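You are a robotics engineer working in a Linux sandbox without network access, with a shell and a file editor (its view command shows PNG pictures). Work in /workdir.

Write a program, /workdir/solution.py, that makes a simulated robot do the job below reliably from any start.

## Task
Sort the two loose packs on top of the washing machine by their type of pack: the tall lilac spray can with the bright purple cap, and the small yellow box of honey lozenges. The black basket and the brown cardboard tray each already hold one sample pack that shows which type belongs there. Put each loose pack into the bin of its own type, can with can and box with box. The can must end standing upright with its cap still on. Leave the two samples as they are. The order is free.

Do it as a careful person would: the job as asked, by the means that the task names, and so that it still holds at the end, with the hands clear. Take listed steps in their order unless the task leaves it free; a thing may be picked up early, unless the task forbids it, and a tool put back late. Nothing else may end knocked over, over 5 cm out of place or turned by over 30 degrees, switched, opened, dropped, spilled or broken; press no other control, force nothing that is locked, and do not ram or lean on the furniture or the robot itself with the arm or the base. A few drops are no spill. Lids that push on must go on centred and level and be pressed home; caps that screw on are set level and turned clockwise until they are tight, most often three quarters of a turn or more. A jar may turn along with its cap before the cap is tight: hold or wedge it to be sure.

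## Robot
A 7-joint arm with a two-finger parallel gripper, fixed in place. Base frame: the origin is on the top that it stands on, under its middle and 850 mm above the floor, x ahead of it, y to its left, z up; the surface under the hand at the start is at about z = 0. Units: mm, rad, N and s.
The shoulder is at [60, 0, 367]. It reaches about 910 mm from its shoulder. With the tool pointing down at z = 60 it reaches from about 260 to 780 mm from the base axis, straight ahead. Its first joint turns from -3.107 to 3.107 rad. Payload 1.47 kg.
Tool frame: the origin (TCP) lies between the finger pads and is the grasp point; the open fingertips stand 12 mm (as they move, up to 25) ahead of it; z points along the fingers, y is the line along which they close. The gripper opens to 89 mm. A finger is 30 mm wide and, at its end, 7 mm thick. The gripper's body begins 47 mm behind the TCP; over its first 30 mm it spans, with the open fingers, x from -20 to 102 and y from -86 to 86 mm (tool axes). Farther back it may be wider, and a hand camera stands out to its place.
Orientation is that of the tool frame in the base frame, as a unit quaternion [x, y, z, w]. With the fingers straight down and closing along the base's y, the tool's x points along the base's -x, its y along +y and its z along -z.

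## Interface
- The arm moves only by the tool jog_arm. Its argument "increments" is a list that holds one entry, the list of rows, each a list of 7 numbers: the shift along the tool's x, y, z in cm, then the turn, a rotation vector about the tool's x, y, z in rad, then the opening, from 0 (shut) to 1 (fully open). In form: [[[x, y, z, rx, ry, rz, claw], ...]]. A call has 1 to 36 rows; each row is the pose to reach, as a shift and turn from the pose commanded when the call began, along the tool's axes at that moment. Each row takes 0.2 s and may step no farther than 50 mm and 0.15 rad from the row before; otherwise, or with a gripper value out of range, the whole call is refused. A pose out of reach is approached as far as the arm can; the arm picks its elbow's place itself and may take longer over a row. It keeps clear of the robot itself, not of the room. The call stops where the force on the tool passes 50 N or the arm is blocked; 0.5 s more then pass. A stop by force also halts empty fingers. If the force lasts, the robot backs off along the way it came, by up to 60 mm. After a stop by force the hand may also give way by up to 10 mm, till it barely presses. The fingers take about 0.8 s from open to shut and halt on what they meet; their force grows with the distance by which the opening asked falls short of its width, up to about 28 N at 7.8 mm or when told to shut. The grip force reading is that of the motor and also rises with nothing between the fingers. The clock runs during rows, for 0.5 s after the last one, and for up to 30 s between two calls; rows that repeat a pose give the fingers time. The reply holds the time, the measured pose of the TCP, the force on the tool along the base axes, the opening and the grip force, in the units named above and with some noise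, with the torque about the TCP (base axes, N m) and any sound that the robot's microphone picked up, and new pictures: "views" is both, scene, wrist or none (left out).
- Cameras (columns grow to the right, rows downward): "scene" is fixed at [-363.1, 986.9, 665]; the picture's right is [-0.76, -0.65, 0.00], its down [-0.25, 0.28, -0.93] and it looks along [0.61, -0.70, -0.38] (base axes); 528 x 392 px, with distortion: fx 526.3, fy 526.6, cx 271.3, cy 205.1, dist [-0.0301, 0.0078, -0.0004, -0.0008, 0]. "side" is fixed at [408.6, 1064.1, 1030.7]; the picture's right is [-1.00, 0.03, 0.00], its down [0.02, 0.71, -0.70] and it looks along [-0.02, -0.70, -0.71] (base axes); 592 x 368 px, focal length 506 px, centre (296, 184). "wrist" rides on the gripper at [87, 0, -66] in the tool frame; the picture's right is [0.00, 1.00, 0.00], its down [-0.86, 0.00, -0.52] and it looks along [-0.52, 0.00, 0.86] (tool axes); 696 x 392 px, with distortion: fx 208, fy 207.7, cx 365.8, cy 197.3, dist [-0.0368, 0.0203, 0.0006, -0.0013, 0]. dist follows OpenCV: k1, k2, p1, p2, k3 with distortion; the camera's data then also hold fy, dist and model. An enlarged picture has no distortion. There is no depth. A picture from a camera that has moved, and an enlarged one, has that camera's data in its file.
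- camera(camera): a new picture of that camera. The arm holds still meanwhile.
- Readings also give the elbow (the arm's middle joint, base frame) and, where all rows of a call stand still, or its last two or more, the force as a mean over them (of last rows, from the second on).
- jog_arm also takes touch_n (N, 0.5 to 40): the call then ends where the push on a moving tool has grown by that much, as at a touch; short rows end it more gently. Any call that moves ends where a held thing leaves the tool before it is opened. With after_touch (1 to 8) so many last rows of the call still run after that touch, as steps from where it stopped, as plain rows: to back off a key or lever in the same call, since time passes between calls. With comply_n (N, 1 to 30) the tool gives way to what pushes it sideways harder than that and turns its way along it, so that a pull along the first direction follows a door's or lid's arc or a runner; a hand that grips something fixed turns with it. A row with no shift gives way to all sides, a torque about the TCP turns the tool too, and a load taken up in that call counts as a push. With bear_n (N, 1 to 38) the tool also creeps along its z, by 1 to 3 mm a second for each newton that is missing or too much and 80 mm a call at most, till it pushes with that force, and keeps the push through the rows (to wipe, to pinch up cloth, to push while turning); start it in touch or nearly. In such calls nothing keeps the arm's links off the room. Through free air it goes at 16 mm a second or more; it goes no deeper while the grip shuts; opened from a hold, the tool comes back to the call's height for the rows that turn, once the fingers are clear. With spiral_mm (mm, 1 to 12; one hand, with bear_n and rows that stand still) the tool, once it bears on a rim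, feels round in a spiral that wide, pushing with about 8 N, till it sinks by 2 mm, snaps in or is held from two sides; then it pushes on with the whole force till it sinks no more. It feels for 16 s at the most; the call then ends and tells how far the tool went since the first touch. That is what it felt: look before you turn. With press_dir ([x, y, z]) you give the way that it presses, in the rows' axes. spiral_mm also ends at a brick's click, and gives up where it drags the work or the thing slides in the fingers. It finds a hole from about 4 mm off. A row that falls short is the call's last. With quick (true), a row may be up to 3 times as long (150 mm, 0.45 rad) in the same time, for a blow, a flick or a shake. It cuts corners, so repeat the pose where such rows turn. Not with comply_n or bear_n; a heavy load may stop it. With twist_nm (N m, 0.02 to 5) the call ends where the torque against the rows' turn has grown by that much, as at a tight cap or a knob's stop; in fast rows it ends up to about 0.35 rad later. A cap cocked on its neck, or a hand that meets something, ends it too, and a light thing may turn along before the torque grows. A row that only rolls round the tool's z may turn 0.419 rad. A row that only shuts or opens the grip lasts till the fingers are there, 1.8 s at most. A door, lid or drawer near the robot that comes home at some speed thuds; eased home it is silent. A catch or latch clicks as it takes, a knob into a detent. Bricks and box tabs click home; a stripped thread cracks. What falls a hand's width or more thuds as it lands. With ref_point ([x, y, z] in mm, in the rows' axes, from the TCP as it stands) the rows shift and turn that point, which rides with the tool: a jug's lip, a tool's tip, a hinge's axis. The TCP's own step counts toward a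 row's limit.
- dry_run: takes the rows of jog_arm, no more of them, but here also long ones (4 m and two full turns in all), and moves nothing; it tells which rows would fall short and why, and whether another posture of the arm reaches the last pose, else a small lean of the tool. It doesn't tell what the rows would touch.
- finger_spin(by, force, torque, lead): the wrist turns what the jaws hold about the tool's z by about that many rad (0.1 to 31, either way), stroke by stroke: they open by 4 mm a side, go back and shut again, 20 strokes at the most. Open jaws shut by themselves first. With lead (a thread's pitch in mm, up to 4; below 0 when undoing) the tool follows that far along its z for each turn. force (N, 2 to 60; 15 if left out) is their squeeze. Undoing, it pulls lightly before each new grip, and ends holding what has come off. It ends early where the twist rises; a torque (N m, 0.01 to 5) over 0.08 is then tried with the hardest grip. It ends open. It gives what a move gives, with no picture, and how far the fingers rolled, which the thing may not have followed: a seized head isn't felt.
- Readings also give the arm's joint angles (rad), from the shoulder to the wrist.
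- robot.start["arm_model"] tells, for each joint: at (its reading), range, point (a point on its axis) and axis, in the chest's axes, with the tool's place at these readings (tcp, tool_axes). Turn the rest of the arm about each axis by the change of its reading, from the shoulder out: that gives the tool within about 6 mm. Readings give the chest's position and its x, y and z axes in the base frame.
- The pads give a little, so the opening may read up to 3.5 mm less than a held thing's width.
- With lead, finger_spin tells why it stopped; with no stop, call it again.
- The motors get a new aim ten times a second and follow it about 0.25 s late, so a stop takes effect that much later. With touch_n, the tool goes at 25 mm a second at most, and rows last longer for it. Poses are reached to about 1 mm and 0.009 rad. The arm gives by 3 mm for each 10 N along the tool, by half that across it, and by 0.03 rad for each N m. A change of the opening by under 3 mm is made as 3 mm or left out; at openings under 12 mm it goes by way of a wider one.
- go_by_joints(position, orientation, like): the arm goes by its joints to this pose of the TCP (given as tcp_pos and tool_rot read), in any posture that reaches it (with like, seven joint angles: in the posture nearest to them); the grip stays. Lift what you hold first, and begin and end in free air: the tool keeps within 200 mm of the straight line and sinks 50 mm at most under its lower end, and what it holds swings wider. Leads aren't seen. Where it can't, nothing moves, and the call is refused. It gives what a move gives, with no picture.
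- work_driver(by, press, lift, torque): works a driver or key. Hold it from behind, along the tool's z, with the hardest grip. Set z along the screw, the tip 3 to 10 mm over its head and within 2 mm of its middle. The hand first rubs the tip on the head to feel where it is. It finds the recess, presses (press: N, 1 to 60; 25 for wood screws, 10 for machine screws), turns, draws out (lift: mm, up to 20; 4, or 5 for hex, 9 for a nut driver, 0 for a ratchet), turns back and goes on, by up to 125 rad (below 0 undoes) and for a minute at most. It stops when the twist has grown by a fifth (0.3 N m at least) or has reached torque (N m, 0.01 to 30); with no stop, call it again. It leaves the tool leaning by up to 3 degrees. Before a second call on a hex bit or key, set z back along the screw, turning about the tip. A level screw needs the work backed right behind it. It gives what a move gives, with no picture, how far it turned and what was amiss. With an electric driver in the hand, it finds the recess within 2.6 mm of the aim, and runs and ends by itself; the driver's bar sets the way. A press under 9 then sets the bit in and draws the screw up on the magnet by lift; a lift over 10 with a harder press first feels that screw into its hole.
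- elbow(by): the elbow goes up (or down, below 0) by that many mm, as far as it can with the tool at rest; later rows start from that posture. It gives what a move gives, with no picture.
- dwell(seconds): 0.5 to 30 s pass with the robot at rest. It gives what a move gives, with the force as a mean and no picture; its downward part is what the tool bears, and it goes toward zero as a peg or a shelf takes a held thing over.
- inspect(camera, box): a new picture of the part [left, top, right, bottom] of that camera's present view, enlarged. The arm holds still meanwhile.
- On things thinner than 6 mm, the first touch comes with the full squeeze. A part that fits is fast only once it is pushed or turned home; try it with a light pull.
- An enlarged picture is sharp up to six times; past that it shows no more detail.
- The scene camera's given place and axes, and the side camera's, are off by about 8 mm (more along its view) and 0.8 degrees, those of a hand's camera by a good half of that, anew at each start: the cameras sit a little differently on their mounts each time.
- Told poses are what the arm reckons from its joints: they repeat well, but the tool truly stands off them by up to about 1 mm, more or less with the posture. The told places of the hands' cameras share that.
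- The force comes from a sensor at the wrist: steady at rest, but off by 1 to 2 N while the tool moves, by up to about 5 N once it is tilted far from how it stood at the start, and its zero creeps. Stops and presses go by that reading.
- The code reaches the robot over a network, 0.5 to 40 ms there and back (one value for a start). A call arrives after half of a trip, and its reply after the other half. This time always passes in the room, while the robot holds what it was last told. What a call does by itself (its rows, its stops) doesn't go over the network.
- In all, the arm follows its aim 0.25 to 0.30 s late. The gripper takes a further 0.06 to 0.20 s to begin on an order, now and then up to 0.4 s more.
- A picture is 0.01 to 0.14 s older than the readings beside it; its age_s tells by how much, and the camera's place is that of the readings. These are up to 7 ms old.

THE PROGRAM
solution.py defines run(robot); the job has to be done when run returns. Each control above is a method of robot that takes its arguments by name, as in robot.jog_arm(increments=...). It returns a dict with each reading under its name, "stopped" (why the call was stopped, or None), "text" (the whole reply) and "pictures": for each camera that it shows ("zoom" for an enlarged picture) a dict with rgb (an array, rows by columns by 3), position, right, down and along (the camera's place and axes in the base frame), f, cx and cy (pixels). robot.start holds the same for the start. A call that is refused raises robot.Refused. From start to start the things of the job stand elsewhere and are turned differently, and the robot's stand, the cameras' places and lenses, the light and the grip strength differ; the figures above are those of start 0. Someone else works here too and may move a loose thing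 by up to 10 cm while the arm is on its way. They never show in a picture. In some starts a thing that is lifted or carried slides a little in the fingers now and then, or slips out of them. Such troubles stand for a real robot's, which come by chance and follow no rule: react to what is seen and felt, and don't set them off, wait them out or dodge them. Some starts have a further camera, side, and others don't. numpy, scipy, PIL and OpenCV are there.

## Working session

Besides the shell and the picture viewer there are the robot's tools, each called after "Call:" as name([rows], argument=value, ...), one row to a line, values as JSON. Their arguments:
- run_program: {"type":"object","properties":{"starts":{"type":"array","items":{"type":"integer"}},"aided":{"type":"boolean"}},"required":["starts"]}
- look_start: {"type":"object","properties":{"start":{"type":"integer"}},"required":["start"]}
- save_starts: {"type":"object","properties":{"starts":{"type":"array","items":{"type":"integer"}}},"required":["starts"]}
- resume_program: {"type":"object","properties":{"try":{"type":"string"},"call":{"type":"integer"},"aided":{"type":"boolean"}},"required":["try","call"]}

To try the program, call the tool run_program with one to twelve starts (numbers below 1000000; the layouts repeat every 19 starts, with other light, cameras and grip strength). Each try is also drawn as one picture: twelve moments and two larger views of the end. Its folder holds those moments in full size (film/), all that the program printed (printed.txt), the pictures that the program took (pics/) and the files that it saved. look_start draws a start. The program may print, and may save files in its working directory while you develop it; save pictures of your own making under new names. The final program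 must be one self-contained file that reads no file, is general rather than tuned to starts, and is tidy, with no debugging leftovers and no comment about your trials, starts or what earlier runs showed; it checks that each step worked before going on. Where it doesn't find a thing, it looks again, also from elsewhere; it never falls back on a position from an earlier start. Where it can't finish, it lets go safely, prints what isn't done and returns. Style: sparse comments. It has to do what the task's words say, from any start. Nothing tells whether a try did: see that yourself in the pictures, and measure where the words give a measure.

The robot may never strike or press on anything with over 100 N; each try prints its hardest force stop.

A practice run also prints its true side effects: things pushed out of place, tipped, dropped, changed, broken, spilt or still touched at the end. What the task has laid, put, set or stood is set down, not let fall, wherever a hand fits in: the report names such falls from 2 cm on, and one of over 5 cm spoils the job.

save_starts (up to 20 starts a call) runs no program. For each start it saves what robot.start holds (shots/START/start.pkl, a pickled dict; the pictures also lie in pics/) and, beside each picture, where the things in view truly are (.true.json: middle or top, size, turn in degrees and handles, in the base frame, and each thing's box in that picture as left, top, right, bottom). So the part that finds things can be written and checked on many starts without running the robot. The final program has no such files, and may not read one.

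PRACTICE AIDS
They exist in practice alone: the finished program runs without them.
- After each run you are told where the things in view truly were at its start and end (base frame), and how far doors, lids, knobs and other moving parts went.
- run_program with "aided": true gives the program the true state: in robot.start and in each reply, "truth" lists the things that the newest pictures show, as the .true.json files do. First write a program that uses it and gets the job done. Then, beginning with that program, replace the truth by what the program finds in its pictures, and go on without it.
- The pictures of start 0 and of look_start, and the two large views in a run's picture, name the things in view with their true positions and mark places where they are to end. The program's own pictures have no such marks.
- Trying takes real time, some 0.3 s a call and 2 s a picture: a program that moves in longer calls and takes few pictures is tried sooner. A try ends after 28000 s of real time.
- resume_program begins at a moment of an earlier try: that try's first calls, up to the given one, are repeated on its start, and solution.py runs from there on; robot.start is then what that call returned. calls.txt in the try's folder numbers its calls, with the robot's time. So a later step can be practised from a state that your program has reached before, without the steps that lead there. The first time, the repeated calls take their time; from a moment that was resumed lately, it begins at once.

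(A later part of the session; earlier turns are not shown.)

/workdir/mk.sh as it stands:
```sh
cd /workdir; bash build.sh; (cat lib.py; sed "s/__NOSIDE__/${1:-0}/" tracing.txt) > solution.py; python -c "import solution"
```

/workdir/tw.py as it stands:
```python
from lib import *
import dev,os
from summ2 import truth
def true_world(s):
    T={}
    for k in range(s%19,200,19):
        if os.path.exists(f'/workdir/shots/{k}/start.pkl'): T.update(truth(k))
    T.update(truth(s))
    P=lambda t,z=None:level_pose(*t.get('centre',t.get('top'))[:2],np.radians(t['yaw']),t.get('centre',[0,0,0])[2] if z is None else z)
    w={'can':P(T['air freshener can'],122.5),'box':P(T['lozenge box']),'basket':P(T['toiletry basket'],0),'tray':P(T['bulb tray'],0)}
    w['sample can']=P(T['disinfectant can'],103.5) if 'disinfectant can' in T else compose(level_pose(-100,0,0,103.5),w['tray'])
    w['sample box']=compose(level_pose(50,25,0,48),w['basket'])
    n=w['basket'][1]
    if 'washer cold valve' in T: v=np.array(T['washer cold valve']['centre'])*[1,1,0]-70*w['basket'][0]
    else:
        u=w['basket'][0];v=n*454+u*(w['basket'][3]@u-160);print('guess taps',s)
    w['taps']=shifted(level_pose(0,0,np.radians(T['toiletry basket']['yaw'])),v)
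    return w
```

```bash
cd /workdir && cat src/c_sight.py
```

```text
# ---------------------------------------------------------------- pictures

# Soft limits (none, full, full, none) of hue in degrees, of saturation and of brightness.
ANY = (-2, -1, 2, 3)
COLOURS = {"purple": ((252, 260, 284, 294), (0.45, 0.6, 2, 3), (0.08, 0.15, 2, 3)),
           "lilac": ((208, 216, 252, 260), (0.1, 0.17, 0.85, 0.95), (0.13, 0.22, 2, 3)),
           "yellow": ((35, 42, 62, 69), (0.2, 0.33, 2, 3), (0.2, 0.32, 2, 3)),
           "brown": ((-5, 5, 24, 30), (0.28, 0.42, 2, 3), (0.05, 0.1, 0.55, 0.7)),
           "plum": ((255, 264, 300, 318), (0.12, 0.2, 0.5, 0.62), (0.08, 0.15, 0.7, 0.85)),
           "cream": ((32, 40, 64, 74), (0.07, 0.12, 0.3, 0.42), (0.25, 0.4, 2, 3)),
           "green": ((66, 78, 125, 145), (0.05, 0.1, 2, 3), (0.12, 0.22, 2, 3)),
           "orange": ((10, 17, 34, 40), (0.33, 0.46, 2, 3), (0.06, 0.13, 2, 3)),
           "black": ((-200, -190, 190, 200), ANY, (-2, -1, 0.17, 0.32)),
           "red": ((-22, -12, 8, 14), (0.45, 0.65, 2, 3), (0.2, 0.33, 2, 3)),
           "blue": ((208, 216, 234, 242), (0.45, 0.65, 2, 3), (0.2, 0.33, 2, 3))}
COARSE = 4


def colour_masks(rgb):
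    smooth = cv2.blur(rgb, (5, 5))
    _, saturation, value = cv2.split(cv2.cvtColor(smooth, cv2.COLOR_RGB2HSV))
    grey = smooth[(saturation < 0.09) & (value > 0.5) & (value < 0.97)]
    if len(grey) > 2000:
        rgb = rgb / np.median(grey / grey.mean(1, keepdims=True), 0)
    hue, saturation, value = cv2.split(cv2.cvtColor(cv2.GaussianBlur(rgb, (0, 0), 0.7), cv2.COLOR_RGB2HSV))
    masks = {}
    for colour, limits in COLOURS.items():
        middle = np.mean(limits[0])
        channels = middle + wrap(hue - middle, 360), saturation, value
        masks[colour] = np.prod([np.interp(*pair, (0, 1, 1, 0)) for pair in zip(channels, limits)], 0, np.float32)
    masks["carton"] = np.maximum(masks["yellow"], masks["brown"])
    return masks


def camera_pose(picture):
    return np.array([picture[key] for key in ("right", "down", "along", "position")], float)


def sample(image, pixels):
    """Interpolated values at rows of pixel positions."""
    return cv2.remap(image, pixels.astype(np.float32), None, cv2.INTER_LINEAR, borderMode=cv2.BORDER_REPLICATE)


class Part:
    """A convex piece of one colour, with points along its edges."""

    def __init__(self, vertices, colour, spacing, bare_axis=None):
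        hull = ConvexHull(vertices)
        planes, face = np.unique(hull.equations.round(4) + 0.0, axis=0, return_inverse=True)
        self.colour, self.normals, self.offsets = colour, planes[:, :3], -planes[:, 3]
        self.painted = np.ones(len(planes), bool) if bare_axis is None else np.abs(planes[:, bare_axis]) < 0.5
        self.middle, self.size = vertices.mean(0), np.sort(np.ptp(vertices, axis=0))[1]
        face, marks = face.ravel(), []
        for a, corner in np.ndindex(len(face), 3):
            left, right = face[a], face[hull.neighbors[a, corner]]
            if left < right:
                start, end = vertices[np.delete(hull.simplices[a], corner)]
                count = int(np.linalg.norm(end - start) / spacing) + 1
                step = (end - start) / count
                sense = np.sign(step @ np.cross(planes[left, :3], planes[right, :3]))
                marks += [(start + (k + 0.5) * step, sense * step, left, right) for k in range(count)]
        self.points, self.steps, self.left, self.right = map(np.array, zip(*marks))

    def outline(self, poses):
        """Where its colour ends, for poses in a camera's frame: pose index, points and steps along the edge."""
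        lit = ((invert(poses)[:, 3] @ self.normals.T > self.offsets) & self.painted).astype(np.int8)
        sense = lit[:, self.left] - lit[:, self.right]
        which, mark = np.nonzero(sense)
        points = (self.points @ poses[:, :3])[which, mark] + poses[which, 3]
        return which, points, (self.steps @ poses[:, :3])[which, mark] * sense[which, mark, None]

    def depth(self, pose, rays, hollow=False):
        """How far ahead each of a camera's rays meets it."""
        room = self.offsets - self.normals @ invert(pose)[3]
        slope = rays @ (self.normals @ pose[:3]).T + 1e-9
        entries = np.where(slope < 0, room / slope, -np.inf)
        near, far = entries.max(-1), np.where(slope > 0, room / slope, np.inf).min(-1)
        through_top = hollow & (entries[..., np.argmax(self.normals[:, 2])] == near)
        return np.where((near < far) & (near > 0), np.where(through_top, far, near), np.inf)


def lathe(*profile):
    return np.concatenate([ring(radius, z, 20) for radius, z in profile])


def bin_part(name, colour):
    b, angles = BINS[name], np.radians(np.add.outer([0, 90, 180, 270], [0, 30, 60, 90]))
    centres = np.array([(1, 1, 0), (-1, 1, 0), (-1, -1, 0), (1, -1, 0)]) * (np.append(b.half, 0) - b.corner)
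    levels = [centres[:, None] + heading(angles) * (b.corner - b.taper * (b.height - z)) + z * UP for z in (0, b.height)]
    return Part(np.reshape(levels, (-1, 3)), colour, 24)


def knob_part(x, colour):
    oval = ring(1, 0, 12)[:, [0, 2, 1]] * (10.5, 0, 22) + (x, 0, TAP_HEIGHT)
    return Part(np.concatenate([oval + (0, y, 0) for y in (-3, 3)]), colour, 20)


def can_parts(height, cap_colour, colour, foot):
    top, neck = height / 2, height / 2 - CAP_HEIGHT - 2
    return [Part(lathe((26.7, neck), (26.4, top - 6), (23, top)), cap_colour, 12),
            Part(lathe((CAN_RADIUS, foot - top), (CAN_RADIUS, neck)), colour, 20, bare_axis=2)]


SHAPES = {"basket": [bin_part("basket", "black")],
          "tray": [bin_part("tray", "orange")],
          "can": can_parts(CAN_HEIGHT, "purple", "lilac", 0),
          "box": [Part(CORNERS * BOX_HALF, "yellow", 8, bare_axis=0), Part(CORNERS * BOX_HALF, "carton", 12)],
          "sample can": can_parts(SAMPLE_CAN_HEIGHT, "plum", "cream", 38),
          "sample box": [Part(np.maximum(CORNERS * SAMPLE_BOX_HALF, (-99, -99, -33)), "green", 8)],
          "taps": [knob_part(-TAP_SPACING / 2, "red"), knob_part(TAP_SPACING / 2, "blue")]}
PLATE_PART = Part(CORNERS * (141, 170, 50) + (0, 32, 50), "black", 1000)
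FIXED_BALLS = np.array(chain(36, (-105, 160, 100), (-105, 160, 1200), gap=30) + chain(56, (60, 0, 130), (60, 0, 340)))


@dataclass
class Outline:
    """Points on a part's edge as one camera sees them."""
    which: np.ndarray
    points: np.ndarray
    pixels: np.ndarray
    outward: np.ndarray
    share: np.ndarray
    visible: np.ndarray


class View:
    """One picture without distortion, with its colour masks."""

    def __init__(self, camera, picture):
        self.camera, self.f, self.centre = camera, picture["f"], np.array([picture["cx"], picture["cy"]])
        self.told = self.pose = camera_pose(picture)
        rgb = np.asarray(picture["rgb"], np.float32) / 255
        self.size = np.array(rgb.shape[1::-1])
        lens, ideal = (np.array([[self.f, 0, self.centre[0]], [0, fy, self.centre[1]], [0, 0, 1]])
                       for fy in (picture.get("fy", self.f), self.f))
        source = cv2.initUndistortRectifyMap(lens, np.array(picture.get("dist", np.zeros(5)), float), None, ideal,
                                             rgb.shape[1::-1], cv2.CV_32FC2)[0]
        self.rgb = sample(rgb, source)
        self.masks = colour_masks(self.rgb)
        self.blank = ((source < 3) | (source > self.size - 4)).any(-1)[COARSE // 2::COARSE, COARSE // 2::COARSE]
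        self.rays = self.ray((np.moveaxis(np.indices(self.blank.shape)[::-1], 0, -1) + 0.5) * COARSE)
        self.robot, self.things = None, {}

    def ray(self, pixels):
        return np.concatenate([(pixels - self.centre) / self.f, np.ones_like(pixels[..., :1], float)], -1)

    def seen_from(self, poses):
        return compose(poses, invert(self.pose))

    def add_robot(self, q, opening):
        links, balls = link_poses(q[None])[0], ARM_BALLS + [hand_balls(opening)]
        centres = np.concatenate([FIXED_BALLS[:, :3]] + [to_world(b[:, :3], link) for b, link in zip(balls, links)])
        centres, radii = to_local(centres, self.pose), np.concatenate([FIXED_BALLS, *balls])[:, 3]
        rays, graze = unit(self.rays), (centres ** 2).sum(1) - radii ** 2
        along = rays @ centres[graze > 0].T
        depth = np.where(along > np.sqrt(graze[graze > 0]), along, np.inf).min(-1) * rays[..., 2]
        self.robot = np.where(self.blank, 0, np.minimum(depth, PLATE_PART.depth(self.seen_from(NO_GRIP), self.rays)))

    def add_thing(self, name, pose):
        self.things[name] = np.min([part.depth(self.seen_from(pose), self.rays, name in BINS) for part in SHAPES[name]], 0)

    def cover(self, name):
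        """Depth of whatever may hide the named thing; the robot's black parts hide the basket at any depth."""
        robot = np.where(np.isfinite(self.robot), 0, np.inf) if name == "basket" else self.robot
        depth = np.min([robot] + [depth for other, depth in self.things.items() if other != name], 0)
        return cv2.erode(np.minimum(depth, 1e5).astype(np.float32), np.ones((2, 2)))

    def outline(self, part, poses, cover):
        which, points, steps = part.outline(self.seen_from(poses))
        z = np.maximum(points[:, 2:], 1)
        pixels = self.centre + self.f * points[:, :2] / z
        plane = np.cross(unit(points), steps)
        length = np.linalg.norm(plane, axis=1)
        cell = np.clip(pixels // COARSE, 0, np.array(cover.shape[::-1]) - 1).astype(int)
        visible = (z[:, 0] > 20) & (z[:, 0] < cover[cell[:, 1], cell[:, 0]] + 6)
        visible &= ((pixels > 3) & (pixels < self.size - 4)).all(1)
        share = length / np.bincount(which, length + 1e-9)[which]
        return Outline(which, points, pixels, unit(plane[:, :2]), share, visible)

    def agreement(self, name, poses, cover, tolerance):
        """For each pose, the share of the thing's outline that the colours bear out, and the share in view."""
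        borne, shown = np.zeros((2, len(poses)))
        for part in SHAPES[name]:
            edge = self.outline(part, poses, cover)
            i = np.flatnonzero(edge.visible)
            reach = np.clip(tolerance * part.size * self.f / edge.points[i, 2], 2, 60)
            offsets = np.maximum(reach[:, None] * (0.3, 1), 1.2)[..., None] * edge.outward[i, None]
            spots = np.rint(edge.pixels[i, None] + [-offsets, offsets]).astype(int).clip(0, self.size - 1)
            inside, outside = self.masks[part.colour][spots[..., 1], spots[..., 0]]
            fit = (inside * (1 - 0.8 * outside)).mean(1)
            borne += np.bincount(edge.which[i], edge.share[i] * fit, len(poses))
            shown += np.bincount(edge.which[i], edge.share[i], len(poses))
        return np.array([borne, shown]) / len(SHAPES[name])

    def edges(self, part, pose, cover, reach):
        """Edges found near a part's outline: its points, their pixels' gradients, and the edges' offsets."""
        edge = self.outline(part, pose[None], cover)
        points, pixels, outward = (x[edge.visible] for x in (edge.points, edge.pixels, edge.outward))
        if not len(points):
            return points, points, np.zeros(0)
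        scale = self.f / points[:, 2:]
        reach = reach * (1 + 0.7 * scale)
        stride, steps = np.maximum(reach / 12, 0.7), np.arange(-20, 21)
        lines = pixels[:, None] + (stride * steps)[..., None] * outward[:, None]
        colour, rgb = np.cumsum(sample(self.masks[part.colour], lines), 1), sample(self.rgb, lines)
        contrast = (colour[:, 6:-7] - colour[:, 1:-12] - colour[:, 13:] + colour[:, 8:-5]) / 5
        change = np.linalg.norm(rgb[:, 2:] - rgb[:, :-2], axis=-1)
        nearness = np.exp(-(stride * steps[7:-6] / reach) ** 2)
        rows, best = np.arange(len(points)), np.argmax(contrast * np.sqrt(change[:, 6:-5]) * nearness, 1)
        around = best[:, None] + np.arange(5, 10)
        weight = np.take_along_axis(change, around - 1, 1) ** 3 + 1e-9
        offset = (weight * steps[around]).sum(1) / weight.sum(1) * stride[:, 0]
        found = (contrast[rows, best] > 0.35) & (np.abs(offset) < 1.5 * reach[:, 0])
        gradient = scale * np.column_stack([outward, -(outward * points[:, :2]).sum(1) / points[:, 2]])
        return points[found], gradient[found], offset[found]


# ---------------------------------------------------------------- where the things are

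# Standard deviations of shifts and turns along x, y and z.
CAMERA_DOUBT = {"wrist": (3.5, 3.5, 6, 0.007, 0.007, 0.005),
                "scene": (7, 7, 12, 0.012, 0.012, 0.01),
                "side": (7, 7, 12, 0.012, 0.012, 0.01)}
ARM_DOUBT = (1.3, 1.3, 1.1, 0.002, 0.002, 0.002)
TAPS_DOUBT = (50, 50, 2, 0.004, 0.004, 0.025)
RESTING_DOUBT = (25, 25, 1, 0.004, 0.004, 0.25)
RELEASED_DOUBT = (6, 6, 3, 0.08, 0.08, 0.1)
GRIP_DOUBT = (3, 0.7, 3, 0.015, 0.04, 0.015)
SLIDING_DOUBT = (4, 0.3, 4, 0.005, 0.06, 0.005)
DRIFT = (0.5, 0.5, 0.1, 0.0005, 0.0005, 0.005)
SLOT = {name: slice(6 * k, 6 * k + 6) for k, name in enumerate([*CAMERA_DOUBT, "arm", *SHAPES])}
# Rounds of the search: poses kept, tolerance of the outline as a share of the thing's size, jitter.
SEARCH_ROUNDS = [(100, 0.3, 1.0), (50, 0.3, 0.8), (50, 0.25, 0.5), (25, 0.2, 0.3), (10, 0.15, 0.2), (5, 0.15, 0.1),
                 (1, 0.15, 0.0)]


def inside(name, pose, points, margin=0.0):
    """Whether points lie over a bin."""
    return (np.abs(to_local(points, pose)[..., :2]) < np.subtract(BINS[name].half, margin)).all(-1)


def leverage(points, slope, camera, pose):
    """How far edges in a picture move as a pose shifts and turns in the frame that the camera is given in."""
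    push = slope @ camera[:3]
    return np.hstack([push, np.cross(to_world(points, camera) - pose[3], push)])


class Scene:
    """Estimates of the things' poses and of the cameras' mounting errors, filtered over all looks.

    A held pack's pose is kept in the tool's frame. Things are sighted once the wrist camera has
    borne them out, and missed when the pictures should show them but don't.
    """

    def __init__(self, picture, rng):
        self.rng, self.held, self.told_tool = rng, None, NO_GRIP
        self.onlooker = np.array(picture["position"], float)
        self.poses, self.covariance = {}, np.eye(6 * len(SLOT))
        self.trust, self.sighted, self.missed = dict.fromkeys(SHAPES, 0.0), set(), set()
        for camera, doubt in CAMERA_DOUBT.items():
            self.assume(camera, NO_GRIP, doubt)

    def assume(self, name, pose, doubt):
        self.poses[name] = pose
        self.covariance[SLOT[name]] = self.covariance[:, SLOT[name]] = 0
        self.loosen(name, doubt)

    def loosen(self, name, doubt):
        self.covariance[SLOT[name], SLOT[name]] += np.diag(np.square(doubt))

    def settle(self, name, pose):
        self.assume(name, pose, TAPS_DOUBT if name == "taps" else RESTING_DOUBT)
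        self.trust[name] = 0.0
        self.sighted.discard(name)

    def take(self, pack, grip):
        self.held = pack
        self.assume(pack, grip, GRIP_DOUBT)

    def put(self, tool):
        self.assume(self.held, compose(self.poses[self.held], tool), RELEASED_DOUBT)
        self.sighted.discard(self.held)
        self.trust[self.held], self.held = 0.0, None

    def forget(self, name):
        del self.poses[name]
        self.sighted.discard(name)
        self.missed.discard(name)
        if name == self.held:
            self.held = None

    def parent(self, name):
        return self.poses["arm"] if name == self.held else NO_GRIP

    @property
    def world(self):
        return {name: compose(self.poses[name], self.parent(name)) for name in SHAPES if name in self.poses}

    def wall_side(self):
        """The basket's frame with y towards the wall, which is away from the robot, the camera and the packs."""
        world = self.world
        pose = world.get("basket", world.get("tray", level_pose(450, 0, np.pi / 2)))
        in_front = np.array([0 * UP, self.onlooker] + [world[pack][3] for pack in ("box", "can") if pack in world])
        return moved(pose, 0, np.pi * UP) if to_local(in_front, pose)[:, 1].clip(-200, 200).sum() > 0 else pose

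    def update(self, pictures, q, opening):
        views = [View(*item) for item in pictures.items() if item[0] in CAMERA_DOUBT]
        self.told_tool = tool_pose(q)
        self.assume("arm", self.told_tool, ARM_DOUBT)
        self.aim(views)
        for view in views:
            view.add_robot(q, opening)
            for name, pose in self.world.items():
                view.add_thing(name, pose)
        for name in SHAPES:
            self.loosen(name, SLIDING_DOUBT if name == self.held else DRIFT)
            self.search(name, views)
        self.refine(views)
        for name, pose in self.world.items():
            borne, shown = np.array([v.agreement(name, pose[None], v.cover(name), 0.15)[:, 0] for v in views]).T
            confirmed = {v.camera for v, ok in zip(views, borne > np.maximum(0.4 * shown, 0.15)) if ok}
            self.trust[name] = max(self.trust[name], (borne - 0.35 * shown).sum())
            if "wrist" in confirmed:
                self.sighted.add(name)
            if confirmed:
                self.missed.discard(name)
            elif shown.sum() > 0.5 and borne.sum() < 0.25 * shown.sum():
                self.missed.add(name)
        return views

    def aim(self, views):
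        for view in views:
            view.pose = compose(self.poses[view.camera], view.told)
            if view.camera == "wrist":
                view.pose = compose(compose(view.pose, invert(self.told_tool)), self.poses["arm"])

    def plausible(self, name, places):
        usable = np.hypot(places[:, 0], places[:, 1]) < 1200
        if name.startswith("sample"):
            usable &= np.any([inside(b, self.poses[b], places, -120) for b in BINS if b in self.poses], 0)
        if name == "taps":
            usable &= (np.abs(to_local(places, self.wall_side())[:, :2] - (-160, 250)) < (180, 210)).all(1)
        return usable

    def seeds(self, name, views):
        """Spots (x, y, yaw) and ways to rest that put a part of the thing behind a pixel of its colour."""
        ways = np.array(stances(name)[:3 if name == "box" else 2] if name in HALF_SIZES else [NO_GRIP])
        spots, kinds, count = [np.zeros((0, 3))], [np.zeros(0, int)], 1500 // len(SHAPES[name])
        for view, part in itertools.product(views, SHAPES[name]):
            blobs = cv2.connectedComponents((view.masks[part.colour] > 0.6).astype(np.uint8))[1]
            rows, columns = np.nonzero(blobs)
            if len(rows) < 8:
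                continue
            weight = np.bincount(blobs[rows, columns])[blobs[rows, columns]] ** -0.4
            drawn = self.rng.choice(len(rows), count, p=weight / weight.sum())
            rays = view.ray(np.column_stack([columns[drawn], rows[drawn]])) @ view.pose[:3]
            kind, yaw = self.rng.integers(-1, len(ways), size=count).clip(0), self.rng.uniform(-np.pi, np.pi, count)
            if name == "taps":
                yaw[:] = yaw_of(self.wall_side())
            marks = part.points[self.rng.integers(len(part.points), size=count)]
            marks = part.middle + (marks - part.middle) * self.rng.uniform(0, 1, (count, 1))
            marks = to_world(marks[:, None], compose(ways[kind], level_pose(0, 0, yaw)))[:, 0]
            distance = (marks[:, 2] - view.pose[3, 2]) / np.minimum(rays[:, 2], -1e-3)
            places = view.pose[3] + distance[:, None] * rays - marks
            usable = (distance > 0) & self.plausible(name, places)
            spots.append(np.column_stack([places[:, :2], yaw])[usable])
            kinds.append(kind[usable])
        return np.concatenate(spots), ways[np.concatenate(kinds)]

    def placed(self, name, spots, ways):
        """Poses for spots on the table or, for the held pack, in the plane between the pads."""
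        if name == self.held:
            plane = make_pose(UP, np.array([0.0, 1.0, 0.0]), self.poses[name][3])
            return compose(compose(ways, invert(plane)), compose(level_pose(*spots.T), plane))
        floor = np.zeros(len(spots))
        for b in set(BINS) & set(self.poses):
            floor[inside(b, self.poses[b], spots * (1, 1, 0))] = BIN_FLOOR * (name in HALF_SIZES)
        return compose(ways, level_pose(*spots.T, floor))

    def search(self, name, views):
        """Look for a pose that explains the pictures clearly better than the present estimate."""
        covers, known = [view.cover(name) for view in views], self.poses.get(name)

        def score(poses, tolerance=0.15):
            poses = compose(poses, self.parent(name))
            borne, shown = sum(v.agreement(name, poses, cover, tolerance) for v, cover in zip(views, covers))
            return borne - 0.35 * shown - 0.08 * (np.abs(poses[:, 2, 2]) < 0.5)

        if name == self.held:
            stride = np.array([5, 5, 0.08])
            spots, ways = 1.6 * stride * self.rng.normal(size=(600, 3)), np.array([known] * 600)
        else:
            stride = np.array((24, 24, 0.1) if name in BINS else (12, 12, 0.25 * (name != "taps")))
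            spots, ways = self.seeds(name, views)
        if not len(spots):
            return
        for keep, tolerance, jitter in SEARCH_ROUNDS:
            best = np.argsort(-score(self.placed(name, spots, ways), tolerance))[:keep].repeat(500 // keep)
            spots, ways = spots[best] + jitter * stride * self.rng.normal(size=(len(best), 3)), ways[best]
        found, needed = self.placed(name, spots[:1], ways[:1]), 0.1
        if known is not None:
            nudges = self.rng.normal(size=(80, 3)) * ((1.5, 0.5, 1.5) if name == self.held else (3, 3, 1))
            old = score(shifted(np.array([known] * 80), nudges)).max()
            far = np.linalg.norm(found[0, 3] - known[3]) > 130 and old > -0.08 and name not in self.missed
            needed = max(needed, old + (0.1 if name == self.held else 0.2), far * self.trust[name])
        if score(found)[0] > needed:
            if name == self.held:
                self.poses[name] = found[0]
            else:
                self.settle(name, found[0])
            for view in views:
                view.add_thing(name, self.world[name])

    def refine(self, views):
        """An iterated Kalman update from the edges in the pictures."""
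        prior, information = dict(self.poses), np.linalg.inv(self.covariance)
        covers = {(view, name): view.cover(name) for view in views for name in self.world}
        change = np.zeros(len(information))
        for reach in (10, 8, 6, 4, 3, 2.5, 2, 2):
            hessian, gradient, world = information.copy(), information @ change, self.world
            for (view, name), cover in covers.items():
                found = [view.edges(part, world[name], cover, reach) for part in SHAPES[name]]
                points, slope, offset = (np.concatenate(x) for x in zip(*found))
                if len(offset) < 5:
                    continue
                rows = np.zeros((len(offset), len(change)))
                to_parent = compose(view.pose, invert(self.parent(name)))
                riding = (name == self.held) - (view.camera == "wrist")
                rows[:, SLOT[name]] = leverage(points, slope, to_parent, self.poses[name])
                rows[:, SLOT[view.camera]] = -leverage(points, slope, NO_GRIP, NO_GRIP)
                rows[:, SLOT["arm"]] = riding * leverage(points, slope, view.pose, self.poses["arm"])
                noise = np.hypot(0.6, 0.5 * view.f / points[:, 2]) * max(reach / 3, 1)
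                weight = min(1, 15 / len(offset)) / noise ** 2 / (1 + (offset / (1.5 * noise)) ** 2)
                hessian += rows.T @ (weight[:, None] * rows)
                gradient -= rows.T @ (weight * offset)
            change -= np.linalg.solve(hessian, gradient)
            self.poses = {name: moved(pose, *change[SLOT[name]].reshape(2, 3)) for name, pose in prior.items()}
            self.aim(views)
        self.covariance = np.linalg.inv(hessian)
```

```bash
cd /workdir && cat ul.py mc.py st.py; bash mk.sh
```

```text
from vis import *
import pickle,glob,sys
def load(run):
    L=pickle.load(open(glob.glob(f'runs/{run}')[0]+'/ulog.pkl','rb'))
    for e in L:
        for p in e['pictures'].values():p['rgb']=cv2.imdecode(p['rgb'],1)
    return L
def view(e,cam):
    v=View(cam,e['pictures'][cam]);sc=Scene(e['pictures']['scene'],None);sc.poses=e['poses'];sc.told_tool=tool_pose(e['q']);sc.aim([v]);v.add_robot(e['q'],e['width'])
    for n,p in e['world'].items():v.add_thing(n,p)
    return v
if __name__=='__main__':
    ims=[]
    for a in sys.argv[1:]:
        run,i,cams=a.split(':');e=load(run)[int(i)]
        ims+=[overlay(view(e,c),e['world'],1,f"{run[-3:]} {i} {e['tag']}") for k,c in(('c','scene'),('s','side'),('w','wrist')) if k in cams and c in e['pictures']]
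    cv2.imwrite('m1.png',dev.grid(ims,3,500,330) if len(ims)>4 else dev.grid(ims,2,600,360))
from tw import *
import sys,time,pickle,traceback,types
np.set_printoptions(suppress=True,precision=2,linewidth=170)
def case(k,pack):
    rng=np.random.default_rng(k);s=[x for x in range(19) if x!=2][k%18];w=true_world(s);b='tray' if pack=='can' else 'basket';B=load_balls(pack)
    if pack=='can':w['box']=compose(level_pose(-50,0,.8,39),w['basket'])
    sol=obstacles(w,-2,[pack],hollow=False)+[PLATE[:7]+(0,100)+PLATE[9:]]
    def ok(p):
        l=to_local(p[3:],w['taps'])[0];return solid_gaps(to_world(B[:,:3],p)[None],B[:,3],sol).min()>0 and abs(l[0])<285 and -565<l[1]
    while 1:
        c=w[pack][3]+rng.uniform(0,.8)*(w[b][3]-w[pack][3])+rng.normal(size=3)*(80 if pack=='can' else 45);p=compose(stances(pack)[1],level_pose(c[0],c[1],rng.uniform(-4,4)))
        if ok(p):break
    if pack=='can' and rng.random()<.5:
        d=p[1]*rng.choice([-3,3])
        for i in range(50):
            if ok(shifted(p,d)):p=shifted(p,d)
    w[pack]=p;return s,w,b
def job(s,w,rng):
    j=Job.__new__(Job);j.rng=rng;j.scene=Scene({'position':[0,0,0]},rng);j.scene.poses=w;j.arm=types.SimpleNamespace(q=np.array(dev.load(s)['joint angles']));return j
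if __name__=='__main__':
  pack=sys.argv[1]
  for k in map(int,sys.argv[2:]):
    s,w,b=case(k,pack);rng=np.random.default_rng(0);j=job(s,w,rng);o='';t=time.time()
    for _ in range(2):
        T=way_out(w,None,j.arm.q,89,rng)
        if T is not None:j.arm.q=track(j.arm.q[None],straight_poses(tool_pose(j.arm.q),T,10)[None])[0][0,-1]
    try:j.arm.q=way_to_view(obstacles(w,10,hollow=False),j.arm.q,89,np.array([[0,1,0],[-.855,0,-.519],[-.519,0,.855],[87,0,-66]]),np.array([w[pack][3]]),np.ones(1)*3000,[],rng)[0][-1]
    except NoWay:o+=' noview'
    where=compose(w[pack],invert(w['taps']))[3,:2].round()
    for step in range(4):
        try:p=j.choose([pack])
        except NoWay:o+=' FAIL';break
        w[pack]=compose(p.grip,tool_pose(p.place.at));j.arm.q=p.place.after;o+=' %s%d %.0f(%.0f %.0f)'%(p.handling.site,np.argmax(np.abs(w[pack][:3,2])),p.cost,p.pick.cost,p.place.cost)
        if p.handling.site==b:break
    print(k,'s',s,where,o,'%.0fs'%(time.time()-t),flush=True)
from vis import *
from tw import true_world
import sys,time
S=[int(x) for x in sys.argv[1:]] or dev.starts();ims=[]
for s in S:
    st=dev.load(s);sc=Scene(st['pictures']['scene'],np.random.default_rng(0));t=time.time()
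    P={k:v for k,v in st['pictures'].items() if k!='side' or __import__('os').environ.get('SIDE')}
    V=sc.update(P,np.array(st['joint angles']),st['grip_width'])
    print('%2d %.1fs'%(s,time.time()-t),fmt(errors(sc.world,true_world(s))),' '.join('%.1f'%sc.trust[n] for n in SHAPES))
    if len(S)<7:ims+=[overlay(v,sc.world,1,str(s)) for v in V]
if ims:cv2.imwrite('m1.png',dev.grid(ims,2))
```

Call:
run_program(starts=[45,46,48])

```text
start 45: the program ran to its end; ended at 751 s after 426 calls; force stops 0; side effects: none; picture: runs/013_start45/film.png
truly, at the start (base frame, mm): lozenge box middle [301.0, 93.0, 35.0], turned -169.0 degrees; black basket top [515.0, -6.0, 3.0], turned -135.0 degrees; air freshener can middle [413.0, 324.0, 106.0], turned 61.0 degrees; bulb tray top [713.0, 220.0, 3.0], turned -135.0 degrees; air freshener can cap middle [413.0, 324.0, 220.0], turned 61.0 degrees; washer cold valve middle [639.0, -3.0, 170.0], turned to 90.0 degrees (shut 0.0, open 90.0); toiletry basket middle [515.0, -6.0, 59.0], turned -135.0 degrees; stain powder tub middle [500.0, 2.0, 586.0], turned -136.0 degrees; face mask box middle [498.0, -59.0, 49.0], turned -135.0 degrees; stain powder tub middle [413.0, -87.0, 586.0], turned -133.0 degrees; stain stick middle [320.0, -132.0, 580.0], turned -143.0 degrees; wool wash bottle middle [567.0, 95.0, 623.0], turned -134.0 degrees; stain powder tub cap middle [500.0, 2.0, 637.0], turned -136.0 degrees; stain powder tub cap middle [413.0, -87.0, 637.0], turned -133.0 degrees; washer hot valve middle [738.0, 96.0, 170.0], turned to 90.0 degrees (shut 0.0, open 90.0); stain stick cap middle [320.0, -132.0, 620.0], turned -143.0 degrees
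truly, at the end (base frame, mm): lozenge box middle [546.0, 32.0, 47.0], turned 118.0 degrees; air freshener can middle [683.0, 187.0, 110.0], turned 83.0 degrees; bulb tray top [714.0, 220.0, 3.0], turned -135.0 degrees; air freshener can cap middle [683.0, 187.0, 224.0], turned 83.0 degrees; disinfectant can cap middle [784.0, 291.0, 179.0], turned -135.0 degrees; fabric softener bottle middle [650.0, 174.0, 653.0], turned -133.0 degrees; fabric softener bottle middle [749.0, 277.0, 653.0], turned -137.0 degrees; wool wash bottle middle [567.0, 95.0, 623.0], turned -134.0 degrees; washer hot valve middle [738.0, 96.0, 170.0], turned to 90.0 degrees (shut 0.0, open 90.0); disinfectant can middle [784.0, 291.0, 87.0], turned -135.0 degrees; washer cold valve middle [639.0, -3.0, 170.0], turned to 90.0 degrees (shut 0.0, open 90.0); stain powder tub middle [500.0, 2.0, 586.0], turned -136.0 degrees; wool wash bottle cap middle [567.0, 95.0, 710.0], turned -134.0 degrees; fabric softener bottle cap middle [650.0, 174.0, 760.0], turned -133.0 degrees; bulb tray middle [714.0, 220.0, 18.0], turned -135.0 degrees; stain powder tub cap middle [500.0, 2.0, 637.0], turned -136.0 degrees
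truly, parts that move: washer cold valve turns from 0 (shut) to 90 (open) degrees: 90 at the start, 90 to 90 on the way, 90 at the end; washer hot valve turns from 0 (shut) to 90 (open) degrees: 90 at the start, 90 to 90 on the way, 90 at the end; washing machine program dial turns from 0 (shut) to 315 (open) degrees: 0 at the start, 0 to 0 on the way, 0 at the end; tumble dryer water tank slides from 0 (shut) to 200 (open) mm: 0 at the start, 0 to 0 on the way, 0 at the end; washing machine soap drawer slides from 0 (shut) to 200 (open) mm: 0 at the start, 0 to 0 on the way, 0 at the end
Looking again: no clear motion was found
Looking again: the pack has slid in the fingers
Looking again: no clear motion was found
Looking again: stopped in row 11: the held thing left the tool; the commanded pose is now the measured one
Looking again: stopped in row 10: the held thing left the tool; the commanded pose is now the measured one
Looking again: stopped in row 9: the held thing left the tool; the commanded pose is now the measured one
Looking again: the pack has slid in the fingers
Looking again: no clear motion was found
Looking again: stopped in row 6: the held thing left the tool; the commanded pose is now the measured one
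Looking again: the pack has slid in the fingers
Not done: the box is not seen in its bin.
The can is in its bin.

start 46: the program ran to its end; ended at 381 s after 258 calls; force stops 0; side effects: none; picture: runs/013_start46/film.png
truly, at the start (base frame, mm): lozenge box middle [159.0, -256.0, 35.0], turned 101.0 degrees; black basket top [347.0, -340.0, 3.0], turned -90.0 degrees; air freshener can middle [69.0, -201.0, 106.0], turned 127.0 degrees; bulb tray top [327.0, -40.0, 3.0], turned -90.0 degrees; disinfectant can cap middle [327.0, 60.0, 179.0], turned -90.0 degrees; washer hot valve middle [454.0, -110.0, 170.0], turned to 90.0 degrees (shut 0.0, open 90.0); disinfectant can middle [327.0, 60.0, 87.0], turned -90.0 degrees; bulb tray middle [327.0, -40.0, 18.0], turned -90.0 degrees; washer cold valve middle [454.0, -250.0, 170.0], turned to 90.0 degrees (shut 0.0, open 90.0); air freshener can cap middle [69.0, -201.0, 220.0], turned 127.0 degrees; toiletry basket middle [347.0, -340.0, 59.0], turned -90.0 degrees; face mask box middle [372.0, -390.0, 49.0], turned -90.0 degrees
truly, at the end (base frame, mm): lozenge box middle [373.0, -288.0, 39.0], turned 130.0 degrees; black basket top [367.0, -341.0, 3.0], turned -100.0 degrees; air freshener can middle [307.0, -102.0, 110.0], turned 77.0 degrees; bulb tray top [327.0, -40.0, 3.0], turned -90.0 degrees; washer cold valve middle [454.0, -250.0, 170.0], turned to 90.0 degrees (shut 0.0, open 90.0); air freshener can cap middle [307.0, -102.0, 224.0], turned 77.0 degrees; toiletry basket middle [367.0, -341.0, 59.0], turned -100.0 degrees; face mask box middle [383.0, -395.0, 49.0], turned -99.0 degrees; washer hot valve middle [454.0, -110.0, 170.0], turned to 90.0 degrees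 (shut 0.0, open 90.0); bulb tray middle [327.0, -40.0, 18.0], turned -90.0 degrees; disinfectant can cap middle [327.0, 60.0, 179.0], turned -90.0 degrees; disinfectant can middle [327.0, 60.0, 87.0], turned -90.0 degrees
truly, parts that move: washer hot valve turns from 0 (shut) to 90 (open) degrees: 90 at the start, 90 to 90 on the way, 90 at the end; washer cold valve turns from 0 (shut) to 90 (open) degrees: 90 at the start, 90 to 90 on the way, 90 at the end; washing machine soap drawer slides from 0 (shut) to 200 (open) mm: 0 at the start, 0 to 0 on the way, 0 at the end
Looking again: the can leans in the fingers
Looking again: the pack has slid in the fingers
Looking again: the can leans in the fingers
Looking again: the pack has slid in the fingers
Looking again: the can leans in the fingers
Looking again: the pack has slid in the fingers
Looking again: the can leans in the fingers
Looking again: the pack has slid in the fingers
The box is in its bin.
The can is in its bin.

start 48: the program ran to its end; ended at 188 s after 128 calls; force stops 0; side effects: none; picture: runs/013_start48/film.png
truly, at the start (base frame, mm): lozenge box middle [322.0, -257.0, 35.0], turned -177.0 degrees; black basket top [419.0, -61.0, 3.0], turned -45.0 degrees; air freshener can middle [81.0, -198.0, 106.0], turned -36.0 degrees; bulb tray top [186.0, 155.0, 3.0], turned -47.0 degrees; toiletry basket middle [419.0, -61.0, 59.0], turned -45.0 degrees; face mask box middle [472.0, -79.0, 49.0], turned -45.0 degrees; washer cold valve middle [498.0, 145.0, 170.0], turned to 90.0 degrees (shut 0.0, open 90.0); washer hot valve middle [399.0, 244.0, 170.0], turned to 90.0 degrees (shut 0.0, open 90.0); air freshener can cap middle [81.0, -198.0, 220.0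], turned -36.0 degrees; bulb tray middle [186.0, 155.0, 18.0], turned -47.0 degrees; disinfectant can cap middle [128.0, 263.0, 179.0], turned -32.0 degrees; disinfectant can middle [128.0, 263.0, 87.0], turned -32.0 degrees
truly, at the end (base frame, mm): lozenge box middle [379.0, -29.0, 39.0], turned 96.0 degrees; black basket top [419.0, -61.0, 3.0], turned -45.0 degrees; air freshener can middle [226.0, 110.0, 110.0], turned 22.0 degrees; bulb tray top [186.0, 155.0, 3.0], turned -47.0 degrees; air freshener can cap middle [226.0, 110.0, 224.0], turned 22.0 degrees; toiletry basket middle [419.0, -61.0, 59.0], turned -45.0 degrees; face mask box middle [472.0, -79.0, 49.0], turned -45.0 degrees; washing machine program dial middle [36.0, -212.0, -73.0], turned to 0.0 degrees (shut 0.0, open 315.0)
truly, parts that move: washer cold valve turns from 0 (shut) to 90 (open) degrees: 90 at the start, 90 to 90 on the way, 90 at the end; washer hot valve turns from 0 (shut) to 90 (open) degrees: 90 at the start, 90 to 90 on the way, 90 at the end; washing machine program dial turns from 0 (shut) to 315 (open) degrees: 0 at the start, 0 to 0 on the way, 0 at the end; washing machine soap drawer slides from 0 (shut) to 200 (open) mm: 0 at the start, 0 to 0 on the way, 0 at the end; washing machine power button slides from 0 (shut) to 2 (open) mm: -0 at the start, -0 to -0 on the way, -0 at the end
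The box is in its bin.
The can is in its bin.
```

```bash
cd /workdir; cat runs/013_start45/trace.txt | cut -c1-220
```

```text
look 0 run tcp [382.  87. 306.] w 88.8 missed unsighted taps sample can 
look 1 survey tcp [324. 391. 394.] w 88.8 +sample can +taps missed unsighted 
plan box basket 9s cost 5359 (1546 2108)
  jog t 38.0 [324.  391.2 393.6] aim [324.  391.2 393.6] w 50.0 0.0 f [-0.1, -0.1, 0.0] 
look 2 travel tcp [295. 166. 222.] w 50.0 missed unsighted 
look 3 travel tcp [318.  68. 158.] w 50.0 missed unsighted 
look 4 pick tcp [309.  79. 109.] w 50.0 missed unsighted 
look 5 pick tcp [301.  89.  67.] w 50.0 missed unsighted 
  jog t 67.7 [300.4  89.3  67.2] aim [300.8  89.1  66.8] w 23.6 10.7 f [1.0, -0.2, 2.7] 
look 6 pick tcp [300.  89. 167.] w 23.6 missed unsighted grip [-2.4 -0.2 31. ] [ 0.15 -0.01 -0.99]
look 7 travel tcp [500. 132. 231.] w 23.6 missed unsighted grip [-4.5  0.6 30.7] [ 0.15 -0.   -0.99]
look 8 travel tcp [551.  29. 217.] w 23.6 missed unsighted grip [-4.   0.8 32.5] [ 0.14 -0.   -0.99]
look 9 place tcp [550.  29.  93.] w 23.6 box21 missed unsighted grip [-25.3   0.6  30.6] [-0.25 -0.01 -0.97]
!! no clear motion was found ['place', 'descent', 'shortlist']
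look 10 recover tcp [550.  29.  93.] w 23.6 missed unsighted grip [-20.8   0.5  28.5] [-0.25 -0.01 -0.97]
plan box basket 4s cost 7936 (0 6240)
look 11 travel tcp [521.  37. 204.] w 23.6 box22 missed unsighted grip [-5.3 -0.2 44. ] [ 0.12 -0.   -0.99]
!! the pack has slid in the fingers ['place', 'travel', 'check_unchanged']
look 12 recover tcp [521.  37. 204.] w 23.6 missed unsighted grip [-5.7 -0.7 46.5] [ 0.11 -0.   -0.99]
plan box basket 5s cost 6253 (0 4287)
look 13 travel tcp [530. 110. 281.] w 23.6 missed unsighted grip [-8.3 -0.3 46.8] [ 0.12 -0.   -0.99]
look 14 travel tcp [547.  26. 234.] w 23.6 missed unsighted grip [-9.9  1.1 50.9] [ 0.11  0.   -0.99]
!! no clear motion was found ['place', 'descent', 'shortlist']
look 15 recover tcp [547.  26. 234.] w 23.6 missed unsighted grip [-8.9  1.5 50.6] [ 0.12 -0.   -0.99]
plan box basket 10s None
plan box washer 5s cost 266 (0 107)
look 16 travel tcp [557. 230. 202.] w 23.6 missed unsighted grip [-9.2  1.6 51.1] [ 0.09  0.   -1.  ]
look 17 travel tcp [548. 335. 138.] w 23.6 missed unsighted grip [-8.7  1.8 50.9] [ 0.11 -0.   -0.99]
look 18 place tcp [547. 335. 110.] w 23.6 missed unsighted grip [-9.9  1.3 50.5] [ 0.1  -0.01 -0.99]
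  jog t 218.4 [547.7 334.7  87.5] aim [547.1 334.1  75.2] w 23.6 11.0 f [-0.4, -0.2, 0.7] stopped in row 3: the force on the tool changed by as much a
  jog t 219.5 [547.7 334.7  87.5] aim [547.7 334.7  87.5] w 35.2 0.0 f [-0.3, 0.0, 0.1] 
look 19 place tcp [545. 345. 180.] w 35.2 missed unsighted 
plan box basket 9s cost 2526 (207 1767)
  jog t 235.6 [545.3 344.4 179.5] aim [545.4 344.7 180.5] w 50.4 0.0 f [-0.4, 0.2, -0.1] 
look 20 travel tcp [546. 354. 151.] w 50.4 missed unsighted 
look 21 pick tcp [546. 346. 102.] w 50.4 missed unsighted 
look 22 pick tcp [547. 340.  59.] w 50.4 missed unsighted 
  jog t 253.7 [546.5 340.6  59. ] aim [546.9 339.7  58.6] w 24.0 10.4 f [-0.5, 0.2, 0.1] 
look 23 pick tcp [546. 340. 105.] w 24.0 missed unsighted grip [-1.3  1.3 24.1] [ 0.14  0.   -0.99]
  jog t 260.1 [561.2 211.7 198. ] aim [559.  154.2 219.4] w 20.0 0.0 f [-0.5, 0.2, -0.1] stopped in row 11: the held thing left the tool; the command
!! stopped in row 11: the held thing left the tool; the commanded pose is now the measured one ['place', 'travel', 'follow']
look 24 recover tcp [561. 211. 197.] w 20.0 +box missed unsighted 
plan box basket 7s None
plan can tray 7s cost 1332 (475 130)
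plan box basket 7s None
  jog t 288.1 [561.2 210.8 198. ] aim [561.5 210.6 197.3] w 88.8 0.1 f [-0.5, 0.2, 0.0] 
look 25 travel tcp [485. 424. 226.] w 88.8 missed unsighted 
look 26 travel tcp [376. 408. 212.] w 88.8 missed unsighted 
look 27 pick tcp [393. 367. 191.] w 88.8 missed unsighted 
look 28 pick tcp [409. 328. 170.] w 88.8 missed unsighted 
  jog t 319.2 [410.2 328.6 170.7] aim [409.3 328.4 170.2] w 54.0 22.4 f [0.2, 0.5, 1.1] 
look 29 pick tcp [410. 328. 231.] w 53.6 missed unsighted grip [-39.6   1.1  26. ] [ 0.89  0.   -0.45]
look 30 travel tcp [576. 251. 248.] w 53.6 missed unsighted grip [-39.8   0.7  25. ] [ 0.89  0.01 -0.45]
look 31 travel tcp [682. 192. 228.] w 53.2 missed unsighted grip [-43.3   0.7  26.3] [ 0.89  0.   -0.45]
look 32 place tcp [684. 192. 199.] w 53.2 missed unsighted grip [-42.6   0.8  26.7] [ 0.89  0.   -0.45]
  jog t 345.4 [682.4 190.1 178.8] aim [682.8 192.  176.5] w 53.2 26.4 f [-0.1, 0.2, -2.4] stopped in row 12: the force on the tool changed by as much 
look 33 touch_down tcp [682. 190. 179.] w 53.2 missed unsighted grip [-42.3   0.7  26.4] [ 0.89 -0.01 -0.46]
  jog t 349.6 [682.5 190.4 179.5] aim [682.4 190.1 178.8] w 82.4 0.1 f [-0.4, 0.2, 0.5] 
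look 34 place tcp [634. 255. 222.] w 82.4 missed unsighted 
plan box basket 7s None
plan box washer 8s cost 2289 (1282 125)
  jog t 371.7 [633.4 255.9 220.7] aim [633.9 255.5 221.7] w 88.4 0.1 f [-0.1, 0.0, 0.2] 
look 35 travel tcp [528. 283. 103.] w 88.4 missed unsighted 
look 36 pick tcp [512. 259.  64.] w 88.4 missed unsighted 
look 37 pick tcp [496. 237.  27.] w 88.4 missed unsighted 
  jog t 394.6 [494.1 237.5  26.8] aim [495.8 237.5  27. ] w 69.2 10.9 f [-0.7, 0.4, 1.0] 
look 38 pick tcp [495. 236.  72.] w 69.2 missed unsighted grip [ 6.4 -1.1 13.8] [-0.01 -1.   -0.  ]
  jog t 404.2 [533.6 363.6 102.4] aim [537.2 383.1  98.7] w 66.4 0.0 f [-0.2, -0.4, 0.2] stopped in row 10: the held thing left the tool; the command
!! stopped in row 10: the held thing left the tool; the commanded pose is now the measured one ['place', 'travel', 'follow']
look 39 recover tcp [533. 364. 102.] w 66.4 +box missed unsighted 
plan box basket 7s None
plan box washer 8s cost 5032 (3823 212)
  jog t 426.8 [533.  363.9 101.7] aim [533.  363.9 101.7] w 88.4 0.1 f [-0.3, -0.2, 0.0] 
look 40 travel tcp [579. 227. 150.] w 88.4 missed unsighted 
look 41 travel tcp [482. 272.  91.] w 88.4 missed unsighted 
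look 42 pick tcp [518. 262.  58.] w 88.4 missed unsighted 
look 43 pick tcp [551. 253.  28.] w 88.4 missed unsighted 
  jog t 458.5 [551.6 252.8  27.2] aim [551.5 252.5  28.2] w 69.6 8.2 f [-0.2, 0.2, 0.2] 
look 44 pick tcp [551. 252. 168.] w 69.2 missed unsighted grip [-12.1   0.1  15.5] [-0.01 -1.    0.  ]
  jog t 473.5 [385.1 316.7 102. ] aim [359.2 324.1  97. ] w 66.8 0.1 f [0.0, -0.1, 0.1] stopped in row 9: the held thing left the tool; the commande
!! stopped in row 9: the held thing left the tool; the commanded pose is now the measured one ['place', 'travel', 'follow']
look 45 recover tcp [385. 316. 102.] w 66.8 +box missed unsighted 
plan box basket 7s None
plan box washer 9s cost 1979 (1091 119)
  jog t 496.6 [385.  316.5 102. ] aim [385.  316.5 102. ] w 88.8 0.1 f [0.0, 0.0, 0.2] 
look 46 travel tcp [427. 418. 104.] w 88.8 missed unsighted 
look 47 pick tcp [439. 389.  64.] w 88.8 missed unsighted 
look 48 pick tcp [447. 365.  27.] w 88.8 missed unsighted 
  jog t 515.7 [445.8 366.   28. ] aim [446.8 365.   27.2] w 69.2 9.9 f [0.1, 0.0, 0.5] 
look 49 pick tcp [446. 365.  73.] w 69.2 missed unsighted grip [ 5.5 -1.2 14.7] [-0.01 -1.   -0.  ]
look 50 travel tcp [519. 323.  94.] w 69.2 box47 missed unsighted grip [-32.8  -0.   42.3] [-0.01 -1.    0.  ]
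!! the pack has slid in the fingers ['place', 'travel', 'check_unchanged']
look 51 recover tcp [519. 323.  94.] w 69.2 missed unsighted grip [-33.4   0.8  43.2] [-0.01 -1.    0.01]
plan box basket 7s cost 6364 (0 5858)
look 52 travel tcp [569. 141. 258.] w 69.2 missed unsighted grip [-32.9   0.9  40. ] [-0.01 -1.    0.01]
look 53 travel tcp [545.  33. 243.] w 69.2 missed unsighted grip [-32.7   0.9  40.1] [-0.01 -1.    0.  ]
!! no clear motion was found ['place', 'descent', 'shortlist']
look 54 recover tcp [545.  33. 243.] w 69.2 missed unsighted grip [-32.8   0.9  40.2] [-0.02 -1.    0.  ]
plan box basket 1s None
plan box washer 4s cost 496 (0 229)
look 55 travel tcp [519. 258. 170.] w 69.2 missed unsighted grip [-32.7   1.1  41.9] [-0.01 -1.    0.  ]
  jog t 581.2 [490.5 331.9 150.4] aim [471.  373.3 142.5] w 67.2 0.0 f [-0.2, -0.4, 0.1] stopped in row 6: the held thing left the tool; the commande
!! stopped in row 6: the held thing left the tool; the commanded pose is now the measured one ['place', 'travel', 'follow']
look 56 recover tcp [491. 332. 150.] w 67.2 +box missed unsighted 
plan box basket 8s None
plan box washer 8s cost 2107 (1323 242)
  jog t 604.0 [490.8 331.6 150.4] aim [490.8 331.6 150.4] w 88.8 0.0 f [-0.2, -0.3, 0.0] 
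look 57 travel tcp [503. 300.  91.] w 88.8 missed unsighted 
look 58 pick tcp [541. 304.  58.] w 88.8 missed unsighted 
look 59 pick tcp [573. 308.  28.] w 88.8 missed unsighted 
  jog t 620.8 [573.1 307.7  27.5] aim [572.7 308.3  27.8] w 69.2 9.0 f [-0.7, 0.1, 0.6] 
look 60 pick tcp [573. 307.  88.] w 69.2 missed unsighted grip [-8.8 -0.3 12.5] [ 0.01 -1.   -0.02]
look 61 travel tcp [455. 316. 103.] w 69.2 missed unsighted grip [-6.8 -1.1 12.8] [ 0.01 -1.   -0.01]
look 62 place tcp [456. 314.  70.] w 69.2 missed unsighted grip [-6.2 -1.3 12.5] [ 0.   -1.   -0.01]
  jog t 648.7 [458.  313.4  49.1] aim [457.7 313.9  47.8] w 69.2 9.8 f [-0.2, -0.5, 0.9] stopped in row 11: the force on the tool changed by as much 
  jog t 650.1 [458.  313.4  49.1] aim [458.  313.4  49.1] w 80.8 0.1 f [-0.2, -0.2, 0.4] 
look 63 place tcp [452. 317. 140.] w 80.8 missed unsighted 
plan box basket 8s cost 2932 (458 1752)
  jog t 665.2 [453.2 316.8 140. ] aim [452.2 317.  140. ] w 49.6 0.1 f [-0.2, 0.0, 0.3] 
look 64 travel tcp [481. 321. 174.] w 49.6 missed unsighted 
look 65 pick tcp [473. 313. 124.] w 49.6 missed unsighted 
look 66 pick tcp [468. 307.  80.] w 49.6 missed unsighted 
  jog t 686.1 [468.5 306.9  79.8] aim [468.5 306.9  79.8] w 23.6 9.9 f [-0.5, 0.2, 0.8] 
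look 67 pick tcp [469. 307. 141.] w 23.6 box24 missed unsighted grip [ 8.1 -0.7 61.5] [ 0.98 -0.03 -0.21]
!! the pack has slid in the fingers ['pick', 'check_unchanged']
look 68 recover tcp [469. 307. 141.] w 23.6 missed unsighted grip [ 8.  -0.4 61.8] [ 0.98 -0.04 -0.21]
plan box basket 9s cost 5681 (0 3945)
look 69 travel tcp [576. 155. 261.] w 23.6 missed unsighted grip [10.3 -0.8 59.2] [ 0.98 -0.03 -0.2 ]
look 70 travel tcp [544.  34. 257.] w 23.6 missed unsighted grip [10.9 -1.2 58.1] [ 0.98 -0.02 -0.2 ]
look 71 place tcp [541.  37. 128.] w 23.6 missed unsighted grip [11.6 -1.2 59.3] [ 0.97 -0.02 -0.22]
  jog t 735.7 [544.1  35.  107.7] aim [543.7  34.9  95.6] w 23.6 11.6 f [-0.5, 0.5, 0.8] stopped in row 3: the force on the tool changed by as much a
  jog t 736.9 [544.1  35.  107.7] aim [544.1  35.  107.7] w 35.2 0.0 f [-0.4, 0.2, 0.6] 
look 72 place tcp [543.  36. 200.] w 35.2 missed unsighted 
look 73 survey tcp [622. 283. 389.] w 35.2 missed box unsighted 
```

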